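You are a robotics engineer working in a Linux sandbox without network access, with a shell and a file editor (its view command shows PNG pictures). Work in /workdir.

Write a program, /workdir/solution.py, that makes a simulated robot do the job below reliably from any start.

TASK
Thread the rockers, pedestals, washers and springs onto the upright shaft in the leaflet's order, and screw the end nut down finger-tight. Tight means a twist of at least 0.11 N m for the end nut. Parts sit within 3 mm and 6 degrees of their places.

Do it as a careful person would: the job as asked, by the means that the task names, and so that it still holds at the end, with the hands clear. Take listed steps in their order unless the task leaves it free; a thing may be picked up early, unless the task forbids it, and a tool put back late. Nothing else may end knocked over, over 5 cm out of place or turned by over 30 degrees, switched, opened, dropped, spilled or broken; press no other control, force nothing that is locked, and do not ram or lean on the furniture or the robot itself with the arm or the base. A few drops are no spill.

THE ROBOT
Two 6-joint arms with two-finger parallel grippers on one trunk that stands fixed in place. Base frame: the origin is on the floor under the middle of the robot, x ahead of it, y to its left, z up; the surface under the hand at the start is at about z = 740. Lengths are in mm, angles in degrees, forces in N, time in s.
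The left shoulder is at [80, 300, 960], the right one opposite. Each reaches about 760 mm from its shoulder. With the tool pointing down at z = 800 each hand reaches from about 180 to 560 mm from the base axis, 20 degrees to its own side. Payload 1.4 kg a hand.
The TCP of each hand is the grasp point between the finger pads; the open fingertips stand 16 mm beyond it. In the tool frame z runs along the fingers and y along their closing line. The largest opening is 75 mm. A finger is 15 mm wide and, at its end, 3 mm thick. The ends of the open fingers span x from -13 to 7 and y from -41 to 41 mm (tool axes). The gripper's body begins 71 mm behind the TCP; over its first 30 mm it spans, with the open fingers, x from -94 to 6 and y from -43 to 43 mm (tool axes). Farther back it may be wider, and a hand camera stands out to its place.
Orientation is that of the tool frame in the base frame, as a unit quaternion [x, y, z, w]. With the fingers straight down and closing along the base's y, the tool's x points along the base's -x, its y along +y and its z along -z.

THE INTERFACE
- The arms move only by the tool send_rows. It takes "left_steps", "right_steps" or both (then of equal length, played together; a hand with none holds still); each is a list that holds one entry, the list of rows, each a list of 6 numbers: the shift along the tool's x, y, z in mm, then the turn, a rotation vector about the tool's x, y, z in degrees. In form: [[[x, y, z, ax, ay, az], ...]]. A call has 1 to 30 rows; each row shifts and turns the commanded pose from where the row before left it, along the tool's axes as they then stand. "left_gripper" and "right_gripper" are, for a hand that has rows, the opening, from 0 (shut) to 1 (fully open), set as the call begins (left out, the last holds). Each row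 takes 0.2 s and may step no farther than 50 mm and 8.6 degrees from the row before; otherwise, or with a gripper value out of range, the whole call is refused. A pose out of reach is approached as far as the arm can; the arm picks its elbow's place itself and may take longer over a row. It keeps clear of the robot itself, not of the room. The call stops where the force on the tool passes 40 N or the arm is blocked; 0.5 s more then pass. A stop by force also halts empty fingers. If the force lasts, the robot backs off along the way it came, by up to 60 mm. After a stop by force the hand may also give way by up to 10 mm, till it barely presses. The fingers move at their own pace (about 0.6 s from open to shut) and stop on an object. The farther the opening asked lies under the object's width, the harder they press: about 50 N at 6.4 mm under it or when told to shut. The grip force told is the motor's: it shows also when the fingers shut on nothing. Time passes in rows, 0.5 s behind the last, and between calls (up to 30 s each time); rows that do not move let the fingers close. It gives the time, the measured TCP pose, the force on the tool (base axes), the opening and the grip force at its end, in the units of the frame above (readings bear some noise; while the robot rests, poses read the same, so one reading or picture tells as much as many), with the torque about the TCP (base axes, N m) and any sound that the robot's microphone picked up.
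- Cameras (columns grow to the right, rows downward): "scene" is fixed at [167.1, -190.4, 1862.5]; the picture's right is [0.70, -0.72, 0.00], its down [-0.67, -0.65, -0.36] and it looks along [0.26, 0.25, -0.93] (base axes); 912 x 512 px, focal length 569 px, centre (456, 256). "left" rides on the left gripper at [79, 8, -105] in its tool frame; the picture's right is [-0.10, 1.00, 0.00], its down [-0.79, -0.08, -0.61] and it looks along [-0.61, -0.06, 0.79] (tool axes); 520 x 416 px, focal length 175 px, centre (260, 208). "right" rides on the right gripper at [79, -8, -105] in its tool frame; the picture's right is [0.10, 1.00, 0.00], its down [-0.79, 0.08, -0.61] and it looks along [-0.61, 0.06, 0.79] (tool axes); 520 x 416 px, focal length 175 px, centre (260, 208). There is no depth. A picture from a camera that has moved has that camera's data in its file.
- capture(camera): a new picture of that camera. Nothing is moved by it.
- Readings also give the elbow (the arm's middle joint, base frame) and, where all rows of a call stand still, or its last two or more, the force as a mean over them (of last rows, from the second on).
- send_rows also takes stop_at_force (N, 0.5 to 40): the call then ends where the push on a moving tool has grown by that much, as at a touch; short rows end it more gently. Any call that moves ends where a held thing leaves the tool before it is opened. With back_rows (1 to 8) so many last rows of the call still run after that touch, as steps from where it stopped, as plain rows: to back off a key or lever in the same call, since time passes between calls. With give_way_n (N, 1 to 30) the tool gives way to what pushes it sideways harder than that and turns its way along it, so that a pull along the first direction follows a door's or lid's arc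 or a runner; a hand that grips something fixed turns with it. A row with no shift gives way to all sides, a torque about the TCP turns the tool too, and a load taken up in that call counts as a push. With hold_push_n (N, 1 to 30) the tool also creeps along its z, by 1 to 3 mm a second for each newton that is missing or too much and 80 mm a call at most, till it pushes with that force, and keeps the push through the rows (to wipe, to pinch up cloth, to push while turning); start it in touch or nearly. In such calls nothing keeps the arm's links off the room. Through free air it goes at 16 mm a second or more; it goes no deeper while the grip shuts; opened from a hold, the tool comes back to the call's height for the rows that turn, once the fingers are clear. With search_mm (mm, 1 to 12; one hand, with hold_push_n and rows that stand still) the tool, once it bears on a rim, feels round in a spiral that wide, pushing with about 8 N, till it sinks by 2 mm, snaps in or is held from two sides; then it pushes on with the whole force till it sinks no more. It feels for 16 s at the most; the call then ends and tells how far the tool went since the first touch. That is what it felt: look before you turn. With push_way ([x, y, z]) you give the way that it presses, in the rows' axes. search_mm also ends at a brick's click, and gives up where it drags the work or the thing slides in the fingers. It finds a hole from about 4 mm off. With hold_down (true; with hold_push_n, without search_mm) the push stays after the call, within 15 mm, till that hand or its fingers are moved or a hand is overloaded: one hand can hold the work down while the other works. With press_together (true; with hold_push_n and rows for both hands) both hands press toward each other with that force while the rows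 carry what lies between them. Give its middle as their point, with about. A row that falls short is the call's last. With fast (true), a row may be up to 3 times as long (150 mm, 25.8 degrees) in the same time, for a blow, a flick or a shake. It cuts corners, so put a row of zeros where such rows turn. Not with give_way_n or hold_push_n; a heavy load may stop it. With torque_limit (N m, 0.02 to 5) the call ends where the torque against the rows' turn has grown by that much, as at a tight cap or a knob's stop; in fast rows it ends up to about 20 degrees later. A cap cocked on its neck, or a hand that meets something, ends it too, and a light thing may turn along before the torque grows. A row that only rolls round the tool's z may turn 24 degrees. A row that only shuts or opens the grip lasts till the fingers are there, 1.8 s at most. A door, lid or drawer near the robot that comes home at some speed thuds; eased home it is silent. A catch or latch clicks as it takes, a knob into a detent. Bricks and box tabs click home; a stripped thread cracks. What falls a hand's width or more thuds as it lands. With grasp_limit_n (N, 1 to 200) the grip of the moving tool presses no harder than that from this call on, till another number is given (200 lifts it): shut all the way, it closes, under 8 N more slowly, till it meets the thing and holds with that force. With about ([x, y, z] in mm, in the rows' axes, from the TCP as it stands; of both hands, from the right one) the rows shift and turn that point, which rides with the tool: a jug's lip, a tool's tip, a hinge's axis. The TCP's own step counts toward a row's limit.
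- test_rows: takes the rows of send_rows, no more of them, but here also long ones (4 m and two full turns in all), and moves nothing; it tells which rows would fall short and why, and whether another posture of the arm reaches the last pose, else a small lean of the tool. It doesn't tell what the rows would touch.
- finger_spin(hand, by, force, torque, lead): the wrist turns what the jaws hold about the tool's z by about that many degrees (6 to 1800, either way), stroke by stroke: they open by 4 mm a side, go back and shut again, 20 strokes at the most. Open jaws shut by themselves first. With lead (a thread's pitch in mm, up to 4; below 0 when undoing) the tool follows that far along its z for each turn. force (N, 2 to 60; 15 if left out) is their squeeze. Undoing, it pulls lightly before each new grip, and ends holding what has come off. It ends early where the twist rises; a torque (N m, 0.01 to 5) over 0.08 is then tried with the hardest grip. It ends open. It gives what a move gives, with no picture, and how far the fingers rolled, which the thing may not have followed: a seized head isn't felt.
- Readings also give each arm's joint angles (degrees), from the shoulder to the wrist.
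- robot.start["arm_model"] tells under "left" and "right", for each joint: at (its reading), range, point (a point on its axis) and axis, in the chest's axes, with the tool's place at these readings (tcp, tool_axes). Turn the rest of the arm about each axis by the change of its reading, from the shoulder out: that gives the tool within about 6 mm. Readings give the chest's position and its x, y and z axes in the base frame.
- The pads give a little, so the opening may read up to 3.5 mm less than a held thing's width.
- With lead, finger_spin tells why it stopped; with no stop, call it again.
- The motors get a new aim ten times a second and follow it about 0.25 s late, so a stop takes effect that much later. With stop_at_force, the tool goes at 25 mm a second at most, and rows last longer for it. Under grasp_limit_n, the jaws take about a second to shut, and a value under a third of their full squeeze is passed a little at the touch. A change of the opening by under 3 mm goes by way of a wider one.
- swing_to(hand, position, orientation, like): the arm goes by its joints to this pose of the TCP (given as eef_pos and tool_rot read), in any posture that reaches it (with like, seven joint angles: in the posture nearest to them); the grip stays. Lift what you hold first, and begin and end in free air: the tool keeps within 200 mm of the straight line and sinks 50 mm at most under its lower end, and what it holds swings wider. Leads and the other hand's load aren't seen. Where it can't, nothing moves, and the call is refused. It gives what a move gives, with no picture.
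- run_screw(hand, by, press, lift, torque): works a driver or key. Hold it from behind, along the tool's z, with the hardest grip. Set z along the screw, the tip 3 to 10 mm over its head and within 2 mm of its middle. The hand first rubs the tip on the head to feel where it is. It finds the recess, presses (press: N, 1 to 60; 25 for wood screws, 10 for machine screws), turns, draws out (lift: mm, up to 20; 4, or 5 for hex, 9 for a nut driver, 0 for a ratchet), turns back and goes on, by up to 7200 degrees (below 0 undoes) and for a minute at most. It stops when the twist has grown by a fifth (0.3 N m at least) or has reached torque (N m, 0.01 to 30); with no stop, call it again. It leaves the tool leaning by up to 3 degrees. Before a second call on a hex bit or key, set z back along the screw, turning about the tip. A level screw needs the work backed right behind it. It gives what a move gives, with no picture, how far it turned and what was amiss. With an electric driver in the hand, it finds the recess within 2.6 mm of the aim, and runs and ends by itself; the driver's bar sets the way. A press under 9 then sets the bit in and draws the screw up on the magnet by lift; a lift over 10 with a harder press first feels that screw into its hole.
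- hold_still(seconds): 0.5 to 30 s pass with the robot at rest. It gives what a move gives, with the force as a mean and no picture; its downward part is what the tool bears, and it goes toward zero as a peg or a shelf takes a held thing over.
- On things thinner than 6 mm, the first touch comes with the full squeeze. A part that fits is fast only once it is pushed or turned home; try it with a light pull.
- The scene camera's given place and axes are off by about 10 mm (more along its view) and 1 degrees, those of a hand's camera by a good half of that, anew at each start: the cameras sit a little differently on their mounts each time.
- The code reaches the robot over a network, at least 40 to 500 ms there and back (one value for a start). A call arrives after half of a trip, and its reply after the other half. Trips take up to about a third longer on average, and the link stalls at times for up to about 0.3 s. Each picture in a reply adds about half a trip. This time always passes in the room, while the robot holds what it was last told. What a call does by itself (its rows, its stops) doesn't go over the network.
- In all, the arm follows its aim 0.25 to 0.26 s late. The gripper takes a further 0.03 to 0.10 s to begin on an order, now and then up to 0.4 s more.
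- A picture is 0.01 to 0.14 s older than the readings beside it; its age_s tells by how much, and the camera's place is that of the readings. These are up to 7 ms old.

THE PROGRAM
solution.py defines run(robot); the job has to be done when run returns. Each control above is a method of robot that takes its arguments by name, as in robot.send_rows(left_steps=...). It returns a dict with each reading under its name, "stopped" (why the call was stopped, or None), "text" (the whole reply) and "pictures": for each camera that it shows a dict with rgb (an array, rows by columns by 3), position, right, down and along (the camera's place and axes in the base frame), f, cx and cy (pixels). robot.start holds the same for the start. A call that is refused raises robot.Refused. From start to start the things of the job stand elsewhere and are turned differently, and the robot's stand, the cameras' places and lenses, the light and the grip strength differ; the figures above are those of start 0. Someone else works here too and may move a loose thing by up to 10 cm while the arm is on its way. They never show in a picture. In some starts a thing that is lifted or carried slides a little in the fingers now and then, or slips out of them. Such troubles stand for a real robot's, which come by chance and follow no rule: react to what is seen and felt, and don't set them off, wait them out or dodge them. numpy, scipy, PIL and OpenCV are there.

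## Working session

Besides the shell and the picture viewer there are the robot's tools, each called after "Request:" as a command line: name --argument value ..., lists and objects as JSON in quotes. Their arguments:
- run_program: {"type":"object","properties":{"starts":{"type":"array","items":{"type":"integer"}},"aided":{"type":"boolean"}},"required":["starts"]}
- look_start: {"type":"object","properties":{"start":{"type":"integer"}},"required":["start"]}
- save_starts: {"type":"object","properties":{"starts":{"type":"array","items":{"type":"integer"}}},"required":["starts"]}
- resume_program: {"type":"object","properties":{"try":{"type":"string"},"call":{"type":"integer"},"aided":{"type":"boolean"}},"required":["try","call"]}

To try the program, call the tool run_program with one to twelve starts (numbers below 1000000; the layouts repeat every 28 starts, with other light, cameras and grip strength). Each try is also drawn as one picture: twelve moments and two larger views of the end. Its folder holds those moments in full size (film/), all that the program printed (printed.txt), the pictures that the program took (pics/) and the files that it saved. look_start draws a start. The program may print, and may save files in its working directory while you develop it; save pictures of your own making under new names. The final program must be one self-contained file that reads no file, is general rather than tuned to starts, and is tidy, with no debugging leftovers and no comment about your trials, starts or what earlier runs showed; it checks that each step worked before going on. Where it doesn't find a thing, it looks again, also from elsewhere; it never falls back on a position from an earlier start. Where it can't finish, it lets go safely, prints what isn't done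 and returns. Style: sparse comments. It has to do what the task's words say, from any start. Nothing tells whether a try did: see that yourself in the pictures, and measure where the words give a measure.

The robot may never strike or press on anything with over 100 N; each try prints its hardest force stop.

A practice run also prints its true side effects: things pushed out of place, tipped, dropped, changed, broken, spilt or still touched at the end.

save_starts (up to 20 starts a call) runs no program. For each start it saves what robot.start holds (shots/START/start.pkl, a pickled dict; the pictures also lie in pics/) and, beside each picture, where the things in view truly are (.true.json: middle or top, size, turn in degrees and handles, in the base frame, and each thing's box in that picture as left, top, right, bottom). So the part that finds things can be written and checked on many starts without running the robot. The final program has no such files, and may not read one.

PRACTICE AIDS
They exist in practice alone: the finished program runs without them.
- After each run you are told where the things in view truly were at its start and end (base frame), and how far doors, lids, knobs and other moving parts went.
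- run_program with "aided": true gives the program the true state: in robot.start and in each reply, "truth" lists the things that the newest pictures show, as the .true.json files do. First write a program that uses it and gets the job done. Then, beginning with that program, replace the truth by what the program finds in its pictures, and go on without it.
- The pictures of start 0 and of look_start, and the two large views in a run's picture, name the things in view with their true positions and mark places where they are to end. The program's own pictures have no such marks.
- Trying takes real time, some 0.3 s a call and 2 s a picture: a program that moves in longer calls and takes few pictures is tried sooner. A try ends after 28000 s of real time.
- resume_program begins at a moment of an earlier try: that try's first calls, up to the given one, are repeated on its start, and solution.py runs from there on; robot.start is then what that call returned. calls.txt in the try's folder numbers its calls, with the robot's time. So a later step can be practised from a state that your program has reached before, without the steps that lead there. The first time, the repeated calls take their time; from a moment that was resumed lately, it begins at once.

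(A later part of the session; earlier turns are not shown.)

```bash
cd /workdir; cat src/e_bench.py src/f_survey.py
```

```text
# ---------------------------------------------------------------- the bench

CELLS = np.dstack(np.meshgrid(np.arange(150.0, 960, 10), np.arange(-750.0, 760, 10), [TABLE], indexing="ij"))


@dataclass(eq=False)
class Thing:
    name: str
    R: np.ndarray
    t: np.ndarray
    sightings: list = field(default_factory=list)
    kind: str = ""

    @property
    def shape(self):
        return SHAPES[self.name]

    @property
    def middle(self):
        return self.t + self.R @ self.shape.middle

    @property
    def fallen(self):
        return self.name in FALLEN


def at_cells(image, points):
    index = np.round((points[..., :2] - CELLS[0, 0, :2]) / 10).astype(int)
    index = np.clip(index, 0, np.array(image.shape) - 1)
    return image[index[..., 0], index[..., 1]]


def distance_from(cells):
    return 10 * cv2.distanceTransform((~cells).astype(np.uint8), cv2.DIST_L2, 5) - 5


class Bench:
    """What is known to stand on the table, and how the arms get around it."""

    def __init__(self, robot):
        self.arms = [Arm(robot, "left"), Arm(robot, "right")]
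        self.things, self.gone, self.stack, self.fixture = [], [], [], None
        self.bare = np.zeros(CELLS.shape[:2], bool)
        self.to_wall = self.to_edge = np.full(CELLS.shape[:2], 1e3)

    @property
    def top(self):
        return COLLAR + sum(part.shape.height for part in self.stack)

    @property
    def pegs(self):
        return [rack.t + rack.R @ peg for rack in self.things if rack.name == "rack" for peg in PEGS]

    def on_axis(self, z):
        return np.r_[self.fixture.t[:2], z]

    def assembly(self, without):
        """The fixture and the stack as one shape, about the shaft's foot."""
        foot = self.fixture.t
        return Shape("assembly", [(ANY, piece @ thing.R.T + thing.t - foot) for thing in [self.fixture] + self.stack
                                  if thing is not without for piece in thing.shape.pieces], faint=self.fixture.shape.faint)

    def within_reach(self, spot):
        return min(norm((spot - arm.chain.point[0])[:2]) for arm in self.arms) < 780

    def forget(self, thing):
        self.things.remove(thing)
        self.gone.append(thing)

    def map_table(self, views):
        """Whatever lies beyond the table that has been seen counts as a wall that leans back like the leaflet."""
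        for view in views:
            sharp = view.shows(CELLS) & (norm(CELLS - view.eye) < 3.2 * (view.eye[2] - TABLE))
            self.bare |= sharp & (view.sample(view.table, view.project(CELLS)[0]) > 0.7)
        table = self.bare.copy()
        for thing in self.things:
            table |= thing.shape.distance((CELLS.reshape(-1, 3) + UP - thing.t) @ thing.R).reshape(table.shape) < 25
        table = cv2.morphologyEx(table.astype(np.uint8), cv2.MORPH_OPEN, np.ones((3, 3), np.uint8))
        table = cv2.morphologyEx(table, cv2.MORPH_CLOSE, np.ones((9, 9), np.uint8))
        _, patches = cv2.connectedComponents(table, connectivity=4)
        table = patches == at_cells(patches, self.fixture.t)
        self.to_edge = distance_from(~table)
        self.to_wall = distance_from(~table & (CELLS[..., 0] > 600))

    def clearance(self, arm, q, width, skip=(), load=None, landing=False):
        """The least gap between the arm and its surroundings, for each row of joint angles."""
        centres, radii = arm.spheres(q, width)
        if load is not None:
            p, R = arm.place(q)
            points = load.shape.points[::len(load.shape.points) // 24] @ load.R.T + load.t
            centres = np.concatenate([p[:, None] + points @ np.swapaxes(R, 1, 2), centres], 1)
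            radii = np.r_[np.full(len(points), 2.0), radii]
        x, y, z = np.moveaxis(centres, -1, 0)
        low = landing & (radii < 7)
        gaps = np.min([z - TABLE + 60 * low, np.maximum(x - 170, z - 930), arm.side * y + 290, 630 - np.abs(y),
                       np.maximum(at_cells(self.to_wall, centres) + 0.3 * (z - TABLE), z - 1070)], 0)
        for thing in self.things + self.stack:
            if thing not in skip:
                near = norm(centres - thing.middle) < thing.shape.radius + 40 + radii
                near &= z - radii < (thing.shape.points @ thing.R[2]).max() + thing.t[2] + 40
                gaps[near] = np.minimum(gaps[near], thing.shape.distance((centres[near] - thing.t) @ thing.R))
        return np.minimum((gaps - radii).min(1), 40)

    def route(self, arm, goal, width, load=None, gap=16.0):
        """Joint angles to pass on a clear way to the goal."""
        start = arm.joints
        ends = self.clearance(arm, np.array([start, goal]), width, load=load)
        near = []
        for p, R in map(arm.place, (start, goal)):
            steps = np.column_stack(grid([0, -70, -140], [0] if gap > 10 else [-45, 0, 45], [-60, 0, 60, 130]))
            near.append(arm.solve(p + steps @ yawed(heading_of(R)).T, R))
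        x, y, z, heading = grid([330, 430], [0, 170, 320], [860, 1000], [-60, -10])
        far = arm.solve(np.c_[x, arm.side * y, z], tool(arm.side * heading, 35))
        nodes = np.vstack([start, goal, *near, far])
        free = (arm.margin(nodes) > 0) & (self.clearance(arm, nodes, width, load=load) > gap)
        nodes = nodes[np.r_[True, True, free[2:]]]
        places = arm.place(nodes)[0]
        length = norm(places[:, None] - places) + 2 * norm(nodes[:, None] - nodes) + 30
        checked = set()
        while True:
            cost, before = dijkstra(length, indices=1, return_predecessors=True)
            if not np.isfinite(cost[0]):
                if gap > 5:
                    return self.route(arm, goal, width, load, gap / 2)
                raise Trouble(f"no clear way for the {arm.name} arm")
            way = [0]
            while way[-1] != 1:
                way.append(before[way[-1]])
            legs = [leg for leg in zip(way, way[1:]) if leg not in checked]
            if not legs:
                return nodes[way]
            for a, b in legs:
                q = np.linspace(nodes[a], nodes[b], int(length[a, b] / 20) + 2)
                slope, dip = (0.15, 1.5) if gap > 5 else (0.05, 3.5)
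                eased = (ends + slope * norm(arm.place(q)[0][:, None] - places[:2])).min(1) - dip
                checked.add((a, b))
                if (self.clearance(arm, q, width, load=load) < np.minimum(gap, eased)).any():
                    length[a, b] = length[b, a] = np.inf
                    break

    def travel(self, arm, p, R, opening=None, load=None, gap=16.0):
        """Takes one arm to a pose, with the other one out of its way."""
        for other in self.arms:
            if other is not arm:
                self.park(other)
        way = self.route(arm, arm.solve(p, R), max(arm.width, opening or 0), load, gap)
        arm.sweep(way, 36.0 if load is None else 28.0, opening=opening)

    def park(self, arm):
        p, R = parking(arm)
        if norm(arm.pose[0] - p) > 50:
            arm.sweep(self.route(arm, arm.solve(p, R), FULL_OPENING), opening=FULL_OPENING)

    def look_at(self, spot, arms=None, height=210.0, gap=25.0):
        """A picture from a clear place that shows this spot of the table."""
        heading, tilt = grid(np.arange(-105, 106, 15), [0, 12, 24, 36])
        R = tool(heading, tilt)
        eye = np.r_[spot[:2], TABLE + height] - height * np.tan(np.radians(tilt + 16))[:, None] * forward(heading)
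        choices = []
        for arm in arms or self.arms:
            p = eye - R @ arm.eye
            q = arm.solve(p, R)
            score = 0.5 * np.minimum(arm.margin(q), 25) - tilt - 0.04 * norm(p - arm.pose[0])
            usable = (arm.margin(q) > 4) & (self.clearance(arm, q, FULL_OPENING) > gap)
            choices += [(score[i], arm, p[i], R[i]) for i in np.flatnonzero(usable)]
        if not choices:
            return None
        _, arm, p, R = max(choices, key=lambda choice: choice[0])
        self.travel(arm, p, R, FULL_OPENING, gap=gap)
        return arm.look()

    def screens(self, view, thing, load=None):
        """The things that may hide a part of this one."""
        ray, (p, R) = unit(thing.middle - view.eye), view.tool
        held = [] if load is None else [(load.shape, R @ load.R, p + R @ load.t)]
        return held + [(other.shape, other.R, other.t) for other in self.things + self.stack if other is not thing
                       and norm(np.cross(other.middle - view.eye, ray)) < other.shape.radius + thing.shape.radius
                       and (other.middle - thing.middle) @ ray < other.shape.radius + thing.shape.radius]


def parking(arm):
    return np.array([330.0, arm.side * 400, 930]), tool(arm.side * 20, 10)


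# ---------------------------------------------------------------- survey

ORDER = ["inlet rocker", "plain pedestal", "exhaust rocker", "washer", "spring", "washer",
         "inlet rocker", "oil pedestal", "exhaust rocker", "washer", "spring", "washer",
         "inlet rocker", "plain pedestal", "exhaust rocker", "washer", "nut"]
ARM_SPREAD = np.r_[np.repeat([0.7, 3.0, 4.0, 4.5, 0.5], 3), 0.6]
VIEW_SPREAD = np.array([0.6, 0.6, 0.5, 0.17, 0.17, 0.15])
SURVEY_RING = [(330, 290, 930, -80, 12), (430, 310, 950, -45, 42), (450, 330, 930, -5, 25), (340, 370, 920, 45, 10)]
UPRIGHT = np.eye(3)


def shape_name(kind):
    return kind if kind in SHAPES else family(kind)


def ways_of_lying(kind):
    return [shape_name(kind)] + [name for name in FALLEN if name.split(maxsplit=1)[1] == shape_name(kind)]


def least_support(kind):
    """An empty peg has edges enough to pass for half a washer."""
    return 0.66 if kind == "washer" else 0.55


def adjust(arms, views, things, scales):
    """Fits the arms' errors, the things' places and some slack in each view to all sightings."""
    blocks = ([(arm, arm.error, ARM_SPREAD) for arm in arms] + [(view, view.slack, VIEW_SPREAD) for view in views]
              + [(thing, np.zeros(3), np.full(3, 50.0)) for thing in things])
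    ends = np.cumsum([len(value) for _, value, _ in blocks])
    index = {id(owner): np.arange(end - len(value), end) for (owner, value, _), end in zip(blocks, ends)}
    prior = np.diag(1 / np.concatenate([spread for _, _, spread in blocks]))
    for arm in arms:
        # The errors turn the hand far more than they shift its tip.
        p, _, points, axes = arm.chain.frames(arm.chain.at)
        at = index[id(arm)]
        prior[np.ix_(at[6:9], at[:6])] = np.radians(np.cross(axes, p - points)).T / ARM_SPREAD[6]
    for scale in scales:
        H = prior.T @ prior
        g = -H @ np.concatenate([value for _, value, _ in blocks])
        for thing in things:
            period = thing.shape.period
            for seen in thing.sightings:
                view, twist = seen.view, yaw_of(seen.R @ thing.R.T)
                R = yawed(twist - (wrap(twist, period) if period else 0)) @ thing.R
                placed = seen.points @ R.T + thing.t
                miss = ((seen.pixels - view.project(placed)[0]) * seen.normals).sum(1)
                G = view.gradient(placed, seen.normals)
                by_view = -np.c_[G, np.radians(np.cross(placed - view.eye, G))]
                by_yaw = np.radians(np.cross(placed - thing.t, G))[:, 2] * bool(period)
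                J = np.c_[by_view @ view.motion, by_view, G[:, :2], by_yaw]
                weights = seen.weights / (1 + np.average(miss ** 2, weights=seen.weights + 1e-9) / scale ** 2) ** 2
                at = np.concatenate([index[id(owner)] for owner in (view.arm, view, thing)])
                H[np.ix_(at, at)] += (J.T * weights) @ J
                g[at] += (J.T * weights) @ miss
        step = np.linalg.solve(H, g)
        for owner, value, _ in blocks[:len(arms) + len(views)]:
            value += step[index[id(owner)]]
        for view in views:
            view.arm.locate(view)
        for thing in things:
            dx, dy, turn = step[index[id(thing)]]
            thing.R, thing.t = yawed(turn) @ thing.R, thing.t + [dx, dy, 0]


def cluster(found, gate):
    """Groups the sightings of several views into things."""
    things = []
    for seen, pixel in sorted(found, key=lambda pair: norm(pair[0].t - pair[0].view.eye)):
        t, period = seen.view.on_plane(pixel, TABLE), seen.shape.period
        reach = gate * (2 if seen.name in ("fixture", "rack") else 1)
        same = [thing for thing in things if family(thing.name) == family(seen.name) and norm(thing.t - t) < reach
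                and all(other.view is not seen.view for other in thing.sightings)
                and (not period or abs(wrap(yaw_of(seen.R @ thing.R.T), period)) < 20)]
        if same:
            min(same, key=lambda thing: norm(thing.t - t)).sightings.append(seen)
        else:
            things.append(Thing(seen.name, yawed(yaw_of(seen.R)), t, [seen]))
    return things


def evidence(thing, views, edges=True):
    """Agreement of colours, the table's share around and the edges' support; near views count most."""
    rows = [(1e-9, -1, 0, 0)]
    for view in views:
        _, mean, around, share = view.judge(thing.shape, thing.R, thing.t)
        if share > 0.6 and norm(thing.middle - view.eye) < 600:
            support = view.track(thing.shape, thing.R, thing.t, [2, 2, 1, 0.5, 0.5, 3], reaches=(1.5,)).support if edges else 0
            rows.append((share / norm(thing.middle - view.eye) ** 2, mean, around, support))
    rows = np.array(rows)
    return np.average(rows[:, 1:], 0, rows[:, 0])


def overlap(a, b):
    return a.shape.distance((b.middle[None] * [1, 1, 0] + (b.t[2] + 4) * UP - a.t) @ a.R)[0] < 8


def shade(rocker, views):
    """A rocker's brightness against the table around it."""
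    top = np.array([[x, y, 15] for x in (20, 25, 30, 35) for y in (-2, 0, 1.5)]) @ rocker.R.T + rocker.t
    around = level(circle(60) + rocker.t[:2], TABLE)
    shades = []
    for view in views:
        bare = view.shows(around) & (view.sample(view.table, view.project(around)[0][None])[0] > 0.7)
        if view.shows(top).all() and bare.sum() > 5 and norm(rocker.t - view.eye) < 2.2 * (view.eye[2] - TABLE):
            shades.append(view.brightness(top) - view.brightness(around[bare]))
    return np.median(shades) if shades else 0.0


def nipple(pedestal, views):
    """Above zero where the oil nipple shows."""
    return sum(view.judge(SHAPES["oil pedestal"], pedestal.R, pedestal.t)[0]
               - view.judge(SHAPES["pedestal"], pedestal.R, pedestal.t)[0] for view in views)


class Survey:
    """Finds the fixture and the parts, and from them the errors of the arms and cameras."""

    def __init__(self, bench):
        self.bench, self.views, self.found = bench, [], []
        self.registered, self.divide = 0, 0.0

    def add(self, view):
        if view is not None:
            view.read_colours()
            self.views.append(view)
            for seen in view.detect(STANDING):
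                self.found.append((seen, view.project(seen.t)[0]))

    def register(self):
        bench, self.registered = self.bench, len(self.views)
        for gate in (45, 25, 14):
            things = cluster([pair for pair in self.found if pair[0].name != "rack"], gate)
            adjust(bench.arms, self.views, things, gate / np.array([2, 4, 8, 14]))
        racks = [Thing("rack", rack.R, rack.t + shift * rack.R[:, 1]) for shift in range(-64, 65, 8)
                 for rack in cluster([pair for pair in self.found if pair[0].name == "rack"], 25)]
        things += sorted(racks, key=lambda rack: evidence(rack, self.views, False)[0])[-1:]
        known, bench.things = bench.things, []
        self.refine(things, 6)
        rated = [(thing, *evidence(thing, self.views)) for thing in things]
        for thing, mean, around, support in sorted(rated, key=lambda r: -r[3] - 0.2 * r[1] - (r[0].name == "fixture")):
            plausible = mean > 0.1 and around > (0.25 if thing.name == "fixture" else 0.5) and support > 0.47
            if plausible and bench.within_reach(thing.t) and not any(
                    overlap(other, thing) or other.name == thing.name == "fixture" for other in bench.things):
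                bench.things.append(thing)
        fixtures = [thing for thing in bench.things if thing.name == "fixture"]
        if not fixtures:
            bench.things = known
            return
        bench.fixture = fixtures[0]
        washers = [Thing("washer", UPRIGHT, peg) for peg in bench.pegs]
        bench.things += [washer for washer in washers if evidence(washer, self.views, False)[0] > -0.6]
        self.sort_out()
        self.refine(bench.things, 3)
        bench.things = [thing for thing in bench.things if thing.sightings or thing.name in ("washer", "rack", "fixture")]
        bench.map_table(self.views)

    def refine(self, things, leeway):
        """Follows each thing's edges in every view that shows it, and fits everything to them."""
        for thing in things:
            views = [view for view in self.views if thing.name == "fixture" or (
                view.shows(thing.middle) and norm(thing.middle - view.eye) < 500)]
            tracked = [view.track(thing.shape, thing.R, thing.t, [leeway, leeway, 2, 0.7, 0.7, leeway],
                                  self.bench.screens(view, thing)) for view in views]
            thing.sightings = [seen for seen in tracked if seen.support > 0.5 and len(seen.points) > 20]
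        adjust(self.bench.arms, self.views, things, (6, 3, 1.5, 1, 1))

    def learn(self, view, load=None):
        """Adds a view of the known things to the fit."""
        bench, kept = self.bench, copy(view)
        kept.slack = np.zeros(6)
        for thing in bench.things:
            if thing is bench.fixture or (view.shows(thing.middle) and norm(thing.middle - view.eye) < 450):
                seen = kept.track(thing.shape, thing.R, thing.t, [3, 3, 1.5, 0.6, 0.6, 2], bench.screens(view, thing, load))
                if seen.support > 0.6 and len(seen.points) > 20:
                    thing.sightings.append(seen)
        kept.rgb = kept.contrast = kept.blind = None
        self.views.append(kept)
        adjust(bench.arms, self.views, bench.things + bench.gone, (4, 2, 1))
        for part in bench.stack:
            part.t = bench.on_axis(part.t[2])
        view.arm.locate(view)

    def classify(self, thing, views):
        """Tells a light rocker from a dark one and the oil pedestal from a plain one."""
        thing.kind = thing.name
        if thing.name == "rocker":
            thing.kind = "inlet rocker" if shade(thing, views) > self.divide else "exhaust rocker"
        elif family(thing.name) == "pedestal":
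            thing.name, thing.kind = ("oil pedestal",) * 2 if nipple(thing, views) > 0 else ("pedestal", "plain pedestal")

    def sort_out(self):
        shades = [shade(thing, self.views) for thing in self.bench.things if thing.name == "rocker"]
        self.divide = np.median(shades) if len(shades) == 6 else 0.0
        for thing in self.bench.things:
            self.classify(thing, self.views)

    def seek(self, lost):
        """Looks for a part around its last place, and then all over the table; true once it is found."""
        bench = self.bench
        ring = [lost.t[:2] + 120 * forward(angle)[:2] for angle in range(0, 360, 90)]
        for spot in [lost.t[:2]] + ring + sorted(SEARCH, key=lambda spot: norm(spot - lost.t[:2])):
            view = bench.look_at(np.array(spot))
            if view is None:
                continue
            self.learn(view)
            for guess in sorted(self.candidates(view, lost.kind), key=lambda guess: norm(guess.t - lost.t)):
                found = self.confirm(guess, lost.kind, view) if self.unknown(guess) else None
                if found is not None:
                    bench.things.append(found)
                    if found.kind == lost.kind:
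                        return True
        return False

    def unknown(self, thing):
        bench = self.bench
        return bench.within_reach(thing.t) and not any(
            overlap(other, thing) for other in bench.things if other.name != "rack" or family(thing.name) != "washer")

    def candidates(self, view, kind):
        """What in the picture may be a part of this kind, however it lies."""
        view.read_colours()
        sightings = view.detect(STANDING + ways_of_lying(kind)[1:])
        if kind == "washer":
            sightings += [self.likeliest(view, Thing(kind, UPRIGHT, peg), kind) for peg in self.bench.pegs]
        return [Thing(seen.name, yawed(yaw_of(seen.R)), seen.t) for seen in sightings
                if family(seen.name) == family(kind) and seen.support > least_support(kind) - 0.1]

    def likeliest(self, view, guess, kind):
        """The best of the ways in which a part may lie about here."""
        pegs = [peg for peg in self.bench.pegs if kind == "washer" and norm((peg - guess.t)[:2]) < 20]
        tries = []
        for name in dict.fromkeys([guess.name] + ways_of_lying(kind)):
            shape, lean = SHAPES[name], 6 if name == "fallen washer" else 0.5
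            for R in yawed(np.arange(0, max(shape.period, 1), 24)) @ guess.R:
                t = np.r_[(guess.middle - R @ shape.middle)[:2], TABLE]
                if pegs:
                    t = pegs[0] + R @ [9, 0, -7.5] * (name in FALLEN)
                tries.append(view.track(shape, R, t, [3.5, 3.5, 1, lean, lean, 8 * bool(shape.period)]))
        return max(tries, key=lambda seen: seen.support - 0.04 * (seen.name in FALLEN))

    def confirm(self, guess, kind, view):
        """The part behind a guess, if a closer picture shows it too."""
        view = self.bench.look_at(guess.t, height=165.0) or view
        view.read_colours()
        seen = self.likeliest(view, guess, kind)
        z = TABLE + (seen.t[2] > TABLE + 4) * (PEGS[0, 2] - 7.5 * (seen.name in FALLEN))
        found = Thing(seen.name, yawed(yaw_of(seen.R)), np.r_[seen.t[:2], z], kind=kind)
        print("  confirm", seen.name, "s%.2f" % seen.support, seen.t)
        if not found.fallen:
            self.classify(found, [view])
        return found if seen.support > least_support(kind) else None

    def missing(self):
        kinds = [thing.kind for thing in self.bench.things + self.bench.stack]
        return [kind for kind in dict.fromkeys(ORDER) if kinds.count(kind) < ORDER.count(kind)]

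    def doubtful(self):
        return [thing for thing in self.bench.things if thing.name != "washer" and
                sum((250 / norm(thing.middle - seen.view.eye)) ** 2 for seen in thing.sightings) < 1]

    def look_around(self):
        """Pictures from each arm's own side, and more of them if these don't show the fixture."""
        for turn in (0, 20, -12):
            for arm in self.bench.arms:
                for x, y, z, heading, tilt in SURVEY_RING:
                    p, R = np.array([x, arm.side * y, z]), tool(arm.side * (heading + turn), tilt)
                    arm.sweep([arm.joints, arm.solve(p, R)])
                    self.add(arm.look())
            self.register()
            if self.bench.fixture is not None:
                return
        raise Trouble("the fixture is nowhere to be seen")

    def run(self):
        bench = self.bench
        for arm in bench.arms:
            self.add(arm.look(arm.robot.start["pictures"][arm.name]))
        self.look_around()
        shaft = bench.fixture.t * [1, 1, 0]
        for arm in bench.arms:
            for x, y in ((-170, 40), (130, 150)):
                self.add(bench.look_at(shaft + [x, arm.side * y, 0], [arm], gap=30.0))
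        self.register()
        for thing in self.doubtful():
            self.add(bench.look_at(thing.t))
        for spot in [None] + SEARCH:
            if spot and self.missing():
                self.add(bench.look_at(np.array(spot)))
            if len(self.views) > self.registered:
                self.register()
        self.calibrate()

    def calibrate(self):
        """Pictures from postures like those of the job."""
        bench = self.bench
        for arm in bench.arms:
            poses = [(np.array([430, arm.side * 290, 850]), heading) for heading in (75, -80)]
            poses += [(bench.on_axis(z) - back * forward(arm.side * heading), heading)
                      for heading, back, z in ((-65, 110, 860), (-65, 45, 1050), (-10, 45, 1050))]
            for p, heading in poses:
                R = tool(arm.side * heading, 50)
                q = arm.solve(p, R)[None]
                if arm.margin(q) > 2 and bench.clearance(arm, q, FULL_OPENING) > 14:
                    bench.travel(arm, p, R, FULL_OPENING, gap=25.0)
                    self.learn(arm.look())


SEARCH = [(700, -200), (700, 100), (520, -430), (520, 430), (340, -220), (340, 220), (680, -400), (680, 350),
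          (520, -200), (520, 200), (330, 0), (330, -450), (330, 450)]
```

```bash
cd /workdir; cat src/g_plan.py src/h_handle.py
```

```text
# ---------------------------------------------------------------- grasps and plans

HOVER = 75.0
OVER_TIP = TIP + 22
FAR_TILT = 62.0
LEANING = (40, 44, 48, 50, 52, 56)
STEEP = (0, 15, 30)


@dataclass(frozen=True)
class Grasp:
    """Where the pads meet a part, and the hand's heading, both in the part's frame."""
    centre: tuple
    heading: float
    width: float
    tips: float
    tilts: tuple = STEEP + LEANING
    threads: bool = True
    cost: float = 0.0
    tumble: float = 0.0

    @property
    def opening(self):
        return self.width + 14 if self.width else 0

    def pose(self, t, yaw, tilt):
        """The tool's pose on a level part, with the fingertips as far over its underside as `tips` says."""
        heading, lean = yaw + self.heading, np.radians(tilt)
        rise = self.tips + np.maximum(14 * np.cos(lean) + 6 * np.sin(lean), 15 * np.cos(lean))
        p = t + yawed(yaw) @ [*self.centre, 0] + np.multiply.outer(rise, UP)
        return p - 0.11 * np.asarray(tilt)[..., None] * forward(heading), tool(heading, tilt)

    def clearing_tilt(self, z, tilt):
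        """The least tilt from this one on that keeps the gripper's body off the shaft, with the part at this height."""
        tilts = np.arange(tilt, 70, 0.5)
        p, R = self.pose(z * UP, np.full(len(tilts), -self.heading), tilts)
        face = p[:, None] + np.linspace([0, 0, -64.5], [-94, 0, -64.5], 20) @ np.swapaxes(R, 1, 2)
        return tilts[((face[..., 0] < -15.5) | (face[..., 2] > TIP + 12)).all(1).argmax()]


@dataclass(frozen=True)
class Hook:
    """The shut fingertips in a part's bore. A rolled hand reaches farther and keeps its camera higher."""
    heading: float
    roll: float
    tips: float
    opening: float = 0.0

    def pose(self, t, yaw, tilt):
        R = tool(self.heading, tilt) @ yawed(self.roll)
        return t + self.tips * UP - R @ [5, -3 * np.sign(self.roll), 14], R


def pedestal_grasps(length):
    """Across the foot's ends for threading; the other ways, some of them askew, only move it on the table."""
    ways = [(-25.5, 90, 54), (-25.5, 270, 54), (-2, 270, 32), (length / 2 - 31, 0, length), (length / 2 - 31, 180, length)]
    return and_higher([Grasp((0, -25.5), 90, 54, 4.5)], 10) + [Grasp((0, -2), 90, 32, 4.5, (0, 15), False, 1)] + [
        Grasp((0, y), heading + skew, width, 4.5, threads=False, cost=2 + abs(skew) / 2 + 6 * (width > 60))
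        for y, heading, width in ways for skew in ((0, -16, 16) if width < 60 else (0,))]


def and_higher(grasps, tips):
    """A higher hold keeps the camera off the table with the hand leaning farther, and so reaches farther."""
    return grasps + [replace(grasp, tips=tips, tilts=LEANING[-1:], cost=grasp.cost + 3) for grasp in grasps]


def tumbling(width, tips, ahead=(0, 180), behind=(0, 180)):
    """Holds that tip a fallen part back as the hand leans ahead or comes upright, and some that only move it."""
    return [Grasp((0, 0), heading, width, tips, (tilt,), False, cost, tumble)
            for headings, tilt, tumble, cost in ((ahead, -12, 68, 0), (ahead, 0, 56, 4), (behind, 52, -64, 2))
            for heading in headings] + [
        Grasp((0, 0), heading, width, tips, threads=False, cost=16) for heading in range(0, 360, 30 if width < 30 else 180)]


GRASPS = {
    "rocker": and_higher([Grasp((0, 0), end + skew, 30, 4.8 + 0.18 * max(skew, 0) * (end == 0), cost=abs(skew) / 8)
                          for end in (0, 180) for skew in range(-20, 21, 10)], 9.5),
    "pedestal": pedestal_grasps(47),
    "oil pedestal": pedestal_grasps(67),
    "spring": and_higher([Grasp((0, 0), heading, 26, 6.5) for heading in range(-180, 180, 15)], 12),
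    "washer": [Grasp((0, 0), heading, 32, -4.6) for heading in range(-180, 180, 15)],
    "nut": [Grasp((0, 0), heading, 19, 5.6) for heading in range(-180, 180, 60)],
    "fallen spring": tumbling(26, 7),
    "fallen nut": tumbling(24.5, 7, [0], [180]),
    "upturned nut": tumbling(26, 7, range(0, 360, 60), range(0, 360, 60)),
    "fallen pedestal": tumbling(32, 20),
    "fallen oil pedestal": tumbling(32, 20),
    "fallen washer": [Grasp((0, 0), end + skew, 32, 1.5, threads=False, cost=abs(skew) / 5)
                      for end in (0, 180) for skew in range(-60, 61, 20)],
}


def lies_flat(thing):
    return thing.name == "washer" and thing.t[2] < TABLE + 8


def grasps_for(thing):
    """The fingertips reach below a washer on its peg, but not below one on the table."""
    return [replace(grasp, tips=2.0, tilts=grasp.tilts[:-1]) if lies_flat(thing) else grasp for grasp in GRASPS[thing.name]]


@dataclass
class Plan:
    """How to take a thing. The goal is a place, yaw and tumble on the table, a hook's pull, or none for the shaft."""
    score: float
    thing: Thing
    arm: Arm
    grasp: Grasp
    tilt: float
    goal: tuple = None
    rise: float = 0.0

    @property
    def spot(self):
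        """Where the hand's camera sees the thing; that is a little higher or lower than it stands."""
        return self.thing.t + self.rise * UP

    @property
    def pose(self):
        return self.grasp.pose(self.spot, yaw_of(self.thing.R), self.tilt)


def best(plans):
    return max(filter(None, plans), key=lambda plan: plan.score, default=None)


class Planner:
    """Chooses how to take a part: straight to the shaft, or first to a better place on the table."""

    def __init__(self, bench):
        self.bench, self.tried, self.gap = bench, [], 2.5

    @property
    def target_yaw(self):
        return wrap(yaw_of(self.bench.fixture.R), 180) - 90

    def rate(self, arm, p, R, width, skip, lifts=(0, 25, HOVER), least=2.0, plenty=16.0):
        """How comfortably the hand can come down to these poses; minus infinity where it can't."""
        joints = [arm.solve(p + lift * UP, R) for lift in lifts]
        margin = np.min([arm.margin(q) for q in joints], 0)
        usable = margin > least
        gap = np.zeros(len(p))
        if usable.any():
            gap[usable] = np.min([self.bench.clearance(arm, q[usable], width, skip, landing=True) for q in joints], 0)
        repeats = sum((norm(p - spot) < 12) & (np.abs(wrap(heading_of(R) - heading_of(axes))) < 8)
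                      for user, spot, axes in self.tried if user is arm)
        rating = np.minimum(margin - plenty, 0) + 1.5 * np.minimum(gap - 10, 0) - 8 * repeats
        return np.where(usable & (gap > self.gap) & (repeats < 2), rating, -np.inf)

    @property
    def turning_height(self):
        return min(self.bench.top + 16, SHOULDER - 7)

    def at_shaft(self, arm, grasp, yaws, z, tilt):
        bench = self.bench
        p, R = grasp.pose(bench.on_axis(z), yaws, tilt)
        return self.rate(arm, p, R, grasp.opening, [bench.fixture] + bench.stack, (0,), 8 + self.gap, 20.0)

    @property
    def pivot_height(self):
        return max(SHOULDER - 34, self.bench.top + 4)

    def course(self, arm, name, grasp, tilt, steep=None):
        """A rating of this grasp at the shaft; the part's yaws over the tip and on the stack, and the last tilt."""
        top, low = self.bench.top, self.turning_height
        yaws = arm.side * np.arange(-85.0, 26, 5) - grasp.heading
        ends = np.full(len(yaws), self.target_yaw) if SHAPES[name].period == 360 else yaws
        turns, steep = wrap(ends - yaws), steep or grasp.clearing_tilt(top, tilt)
        if name == "nut":
            stages = [(yaws, OVER_TIP, tilt), (yaws, SHOULDER, tilt)]
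        else:
            stages = [(yaws, OVER_TIP, tilt), (yaws, self.pivot_height, tilt), (yaws, low, steep),
                      (ends - turns / 2, low, steep), (ends, low + 10, steep), (ends, top, steep)]
        rating = np.min([self.at_shaft(arm, grasp, *stage) for stage in stages], 0)
        # Only a round part can pivot between the pads.
        usable = (np.abs(turns) < 60) & (steep == tilt or family(name) != "pedestal")
        rating = np.where(usable, rating - np.abs(turns) / 8, -np.inf)
        i = rating.argmax()
        courses = [(rating[i], (ends[i] - turns[i], ends[i], steep))]
        if name == "rocker" and rating[i] < -6 and steep < FAR_TILT:
            rating, course = self.course(arm, name, grasp, tilt, FAR_TILT)
            courses.append((rating - 5, course))
        return max(courses)

    def holds(self, thing, threading):
        """The ways to take a thing where it lies."""
        plans = []
        for arm in self.bench.arms:
            for grasp in grasps_for(thing):
                tilts = np.array([tilt for tilt in grasp.tilts if tilt in LEANING or not threading], float)
                if grasp.threads or not threading:
                    p, R = grasp.pose(thing.t, np.full(len(tilts), yaw_of(thing.R)), tilts)
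                    rating = self.rate(arm, p, R, grasp.opening, [thing])
                    plans += [Plan(score - grasp.cost, thing, arm, grasp, tilt)
                              for score, tilt in zip(rating, tilts) if score > -np.inf]
        return plans

    def direct(self, thing):
        plans, at_shaft = [], {}
        for plan in self.holds(thing, True):
            key = plan.arm, plan.tilt, plan.grasp if thing.shape.period == 360 else plan.grasp.tips
            if key not in at_shaft:
                at_shaft[key] = self.course(plan.arm, thing.name, plan.grasp, plan.tilt)[0]
            rating = at_shaft[key]
            if rating > -np.inf:
                score = plan.score + 0.6 * rating - 0.3 * abs(plan.tilt - 54)
                plans.append(replace(plan, score=score))
        return best(plans)

    def room(self, thing, spots):
        """How far these spots are from the table's edge and from all other things."""
        others = [other.shape.distance((spots + 5 * UP - other.t) @ other.R)
                  for other in self.bench.things if other is not thing]
        return np.min(others + [at_cells(self.bench.to_edge, spots) - 15], 0)

    def staging(self, thing):
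        """Free places and turns on the table, rated by how well the part goes to the shaft from there."""
        x, y = grid(np.arange(320, 561, 40), np.arange(-360, 361, 40))
        spots = np.c_[x, y, np.full(len(x), TABLE)]
        spots = spots[self.room(thing, spots) > thing.shape.radius + 16]
        index, yaws = grid(np.arange(len(spots)), np.arange(0, 360 if thing.fallen else max(thing.shape.period, 1), 15))
        places, scores = spots[index.astype(int)], np.full(len(yaws), -np.inf)
        if thing.fallen:
            return places, yaws, np.minimum(self.room(thing, places) - 70, 0) / 5 - norm(places[:, :2] - [420, 0]) / 40
        for arm in self.bench.arms:
            for grasp in GRASPS[thing.name][::1 if thing.shape.period else 2]:
                for tilt in [tilt for tilt in (48, 52, 56) if grasp.threads and tilt in grasp.tilts]:
                    rating = self.course(arm, thing.name, grasp, tilt)[0]
                    if rating > -np.inf:
                        here = self.rate(arm, *grasp.pose(places, yaws, tilt), grasp.opening, [thing], (0, HOVER))
                        scores = np.maximum(scores, here + 0.6 * rating - grasp.cost)
                        break
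        if np.isfinite(scores).any():
            off = np.abs(wrap(yaws[:, None] - np.unique(yaws[np.isfinite(scores)]))).min(1)
            scores = np.where(np.isfinite(scores), scores, -60 - off / 6 - norm(places[:, :2] - [400, 0]) / 15)
        return places, yaws, scores

    def restage(self, thing):
        holds = sorted(self.holds(thing, False), key=lambda plan: -plan.score)
        if not holds:
            return None
        places, yaws, scores = self.staging(thing)
        plans = []
        for plan in holds[:24]:
            tumble = plan.grasp.tumble
            p, R = plan.grasp.pose(places + 4 * bool(tumble) * UP, yaws, plan.tilt + tumble)
            total = scores + self.rate(plan.arm, p, R, plan.grasp.opening, [thing], (0, HOVER))
            total -= norm(places - thing.t) / 80
            if np.isfinite(total).any():
                i = total.argmax()
                plans.append(replace(plan, score=plan.score + total[i], goal=(places[i], yaws[i], tumble)))
        return best(plans)

    def drag(self, thing):
        """A pull along the table toward the robot."""
        plans, others = [], [other for other in self.bench.things if other is not thing]
        tilts, outline = np.array([20.0, 35, 50, 56, 59, 62, 65]), thing.shape.points @ thing.R.T + thing.t
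        pulls = []
        for angle, length in product(range(105, 256, 15), (35, 70)):
            pull = length * forward(angle)
            swept = np.vstack([outline + pull * share for share in (0.3, 0.6, 1)])
            gap = min(other.shape.distance((swept - other.t) @ other.R).min() for other in others)
            if gap > 0 and at_cells(self.bench.to_edge, thing.t + pull) > 60:
                pulls.append((pull, min(gap, 12)))
        for arm, heading, roll in product(self.bench.arms, range(-90, 91, 10), (0, -50, 50)):
            hook = Hook(heading, roll, thing.shape.height - (5 if thing.name == "nut" else 8))
            p, R = hook.pose(thing.t, 0, tilts)
            start = self.rate(arm, p, R, 0, [thing], (0, 45)) - np.maximum(tilts - 50, 0) / 3 - abs(roll) / 15
            for pull, gap in pulls if np.isfinite(start).any() else ():
                rating = start + self.rate(arm, p + pull, R, 0, [thing], (0, 45))
                nearer = -pull @ unit((thing.t - arm.chain.point[0]) * [1, 1, 0])
                if rating.max() > -np.inf and nearer > 15:
                    plans.append(Plan(rating.max() + gap + nearer / 4, thing, arm, hook, tilts[rating.argmax()], pull))
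        return best(plans)

    def stranded(self):
        """The parts that no hand could take once the whole stack stands in the way."""
        later = copy(self.bench)
        later.things, later.stack = [thing for thing in later.things if thing.kind not in ORDER], []
        for kind in ORDER:
            later.stack.append(Thing(shape_name(kind), yawed(self.target_yaw), later.on_axis(later.top)))
        return [thing for thing in self.bench.things
                if thing.kind in ORDER and thing.name != "washer" and not Planner(later).holds(thing, False)]

    def choose(self, parts, threading=True):
        """The best next move for any of these parts; with less room to spare if there is none."""
        for gap in (2.5, -0.5, -3.5):
            self.gap = gap
            plan = best(map(self.direct, parts)) if threading else None
            if plan is None or (plan.score < -20 and not self.tried and plan.thing.name != "washer"):
                plan = best(map(self.restage, parts)) or plan
            if plan is None or (plan.score < -28 and len(self.tried) < 3 and plan.thing.name != "washer"):
                plan = best(map(self.drag, parts)) or plan
            if plan is not None:
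                self.tried.append((plan.arm, *plan.pose))
                return plan
        return None


# ---------------------------------------------------------------- handling parts

FIRM, SNUG, LIGHT = 50.0, 30.0, 10.0
FREE = np.inf


def holding(load, R, t):
    """The tool's pose that gives the held part this pose."""
    axes = R @ load.R.T
    return t - axes @ load.t, axes


def backed(p, R, back, up):
    return p - back * forward(heading_of(R)) + up * UP, R


def spin_of(thing, leeway):
    return leeway if thing.shape.period else 0.0


class Handler:
    """Takes parts from the table, carries them and puts them down."""

    def __init__(self, robot):
        self.bench = Bench(robot)
        self.survey, self.planner = Survey(self.bench), Planner(self.bench)
        self.plan = self.load = None

    @property
    def arm(self):
        return self.plan.arm

    @property
    def carried(self):
        """Where the held part is, by the arm's readings."""
        p, R = self.arm.pose
        return p + R @ self.load.t

    def hover(self, height, least):
        """Comes over the plan's part and corrects its place by a picture."""
        bench, arm, thing = self.bench, self.arm, self.plan.thing
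        bench.travel(arm, *backed(*self.plan.pose, 0, height), self.plan.grasp.opening)
        view = arm.look()
        self.survey.learn(view)
        leeway = [1.8] * 3 if thing.t[2] > TABLE else [3, 3, 3] if thing.sightings else [3.5, 3.5, 1.7]
        lean = [6, 6] if thing.name == "fallen washer" else [0.6, 0.6]
        seen = view.track(thing.shape, thing.R, thing.t, leeway + lean + [spin_of(thing, 4)], bench.screens(view, thing))
        bench.forget(thing)
        if seen.support < least:
            self.survey.seek(thing)
            raise Trouble(f"the {thing.kind} is not where it was")
        # One low picture tells the distance less well than all the earlier ones.
        ray = unit(seen.t - view.eye)
        spot = seen.t - ray * np.clip((seen.t - thing.t) @ ray, -5, 5) * (0.7 if thing.sightings else 0.4)
        self.plan.thing = Thing(thing.name, yawed(yaw_of(seen.R)), np.r_[spot[:2], thing.t[2]], kind=thing.kind)
        self.plan.rise = np.clip(spot[2] - thing.t[2], -3.5, 3.5)
        bench.things.append(self.plan.thing)
        print("  hover s%.2f" % seen.support, spot - thing.t)

    def pick(self, least):
        self.hover(HOVER, least)
        part, (p, R) = self.plan.thing, self.plan.pose
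        self.arm.lower(p, R)
        self.arm.settle(p, R, (1.3, 1.3, 1.5))
        if lies_flat(part):
            self.arm.go((p - 9 * UP, R), step=4)
        held = self.close_on(part)
        self.bench.forget(part)
        self.arm.go((p + 12 * UP, R), (p + HOVER * UP, R))
        if not held:
            self.survey.seek(part)
            raise Trouble(f"the fingers didn't close on the {part.kind}")
        self.check_grip()

    def close_on(self, part):
        """Grips a part, and works out how it then sits in the hand."""
        arm, grasp = self.arm, self.plan.grasp
        narrower, wider = (3.6, 2) if grasp.threads else (6, 5)
        if not -narrower < arm.grip(0, FIRM) - grasp.width < wider:
            arm.grip(grasp.opening)
            return False
        p, R = arm.pose
        squared = part.shape.period and part.name != "rocker"
        turn = yawed(heading_of(R) - grasp.heading) if squared else part.R
        centre = self.plan.spot + part.R @ [*grasp.centre, 0]
        across = forward(heading_of(R) + 90)
        centre -= across * ((centre - p) @ across)
        self.load = Thing(part.name, R.T @ turn, R.T @ (centre - turn @ [*grasp.centre, 0] - p), kind=part.kind)
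        return True

    @property
    def empty(self):
        return self.arm.width < self.plan.grasp.width - 7

    def check_grip(self):
        if self.empty:
            raise Trouble(f"the {self.load.kind} has left the fingers")

    def check_load(self, view):
        """Measures how the part sits in the fingers, and whether it has slid."""
        self.check_grip()
        load, (p, R) = self.load, view.tool
        leeways = [[0.3, 0.8, 0.7, 0.3, 0.5, spin_of(load, 2.5)], [1, 1, 3.5, 0.5, 0.5, spin_of(load, 3.5)]]
        if load.name == "rocker":
            leeways.append([1.5, 1, 3.5, 1, 5, 3.5])
        tries = [view.track(load.shape, R @ load.R, p + R @ load.t, leeway, axes=yawed(heading_of(R))) for leeway in leeways]
        seen = tries[np.argmax([seen.support - 0.1 * looser for looser, seen in enumerate(tries)])]
        print("  load", np.array([100 * seen.support for seen in tries]))
        if seen.support > 0.45:
            load.R, load.t = R.T @ seen.R, R.T @ (seen.t - p)

    def put_down(self, spot, yaw, tumble=0.0):
        arm, load = self.arm, self.load
        axes = rotation(-tumble * forward(yaw + self.plan.grasp.heading + 90)) @ yawed(yaw)
        t = spot - (load.shape.points @ axes[2]).min() * UP
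        self.bench.travel(arm, *backed(*holding(load, axes, t), 0, HOVER), load=load)
        self.check_load(arm.look())
        p, R = holding(load, axes, t)
        arm.lower(p, R)
        arm.settle(p, R, (FREE, FREE, 1.5), 2)
        self.check_grip()
        part, self.load = replace(load, R=yawed(yaw_of(arm.pose[1] @ load.R)), t=np.r_[self.carried[:2], spot[2]]), None
        self.bench.things.append(part)
        arm.let_go(self.plan.grasp.opening)
        p, R = arm.pose
        arm.go((p + 25 * UP, R), (p + HOVER * UP, R))
        # A grip askew may or may not have turned the part, and a tipped part drops onto its base.
        if part.fallen or (family(part.name) == "pedestal" and self.plan.grasp.heading % 90):
            self.bench.forget(part)
            self.survey.seek(part)

    def put_back(self):
        self.put_down(self.plan.thing.t, yaw_of(self.plan.thing.R))

    def drag(self, least):
        self.hover(45, least)
        arm, part, pull, (p, R) = self.arm, self.plan.thing, self.plan.goal, self.plan.pose
        arm.lower(p + 14 * UP, R, 8)
        arm.settle(p + 14 * UP, R, (1, 1, 2))
        self.bench.forget(part)
        arm.go((p, R), step=5)
        arm.go((p + pull, R), step=8)
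        moved = replace(part, t=part.t + (arm.pose[0] - p) * [1, 1, 0])
        arm.go((p + pull + 25 * UP, R), (p + pull + HOVER * UP, R))
        self.survey.seek(moved)

    def handle(self, parts, attempt, threading=True):
        """One move toward having one of these parts in the hand, held so that it goes onto the shaft."""
        plan, least = self.planner.choose(parts, threading), 0.42 if attempt < 4 else 0.25
        if plan is None:
            self.planner.tried = []
            self.bench.forget(parts[0])
            self.survey.seek(parts[0])
            raise Trouble(f"the {parts[0].kind} can't be reached")
        print("drag" if isinstance(plan.grasp, Hook) else "direct" if plan.goal is None else "restage", plan.thing.kind, plan.thing.t, plan.arm.name, plan.grasp.heading, plan.tilt, "%.0f" % plan.score, self.planner.gap)
        self.plan = plan
        if isinstance(plan.grasp, Hook):
            self.drag(least)
        else:
            self.pick(least)
            if plan.goal is not None:
                self.put_down(*plan.goal)

    def fetch(self, kind, attempt):
        parts = [thing for thing in self.bench.things if thing.kind == kind]
        if parts:
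            self.handle(parts, attempt)
        elif not self.survey.seek(Thing(shape_name(kind), UPRIGHT, self.bench.on_axis(TABLE), kind=kind)):
            raise Trouble(f"no {kind} is to be seen")
```

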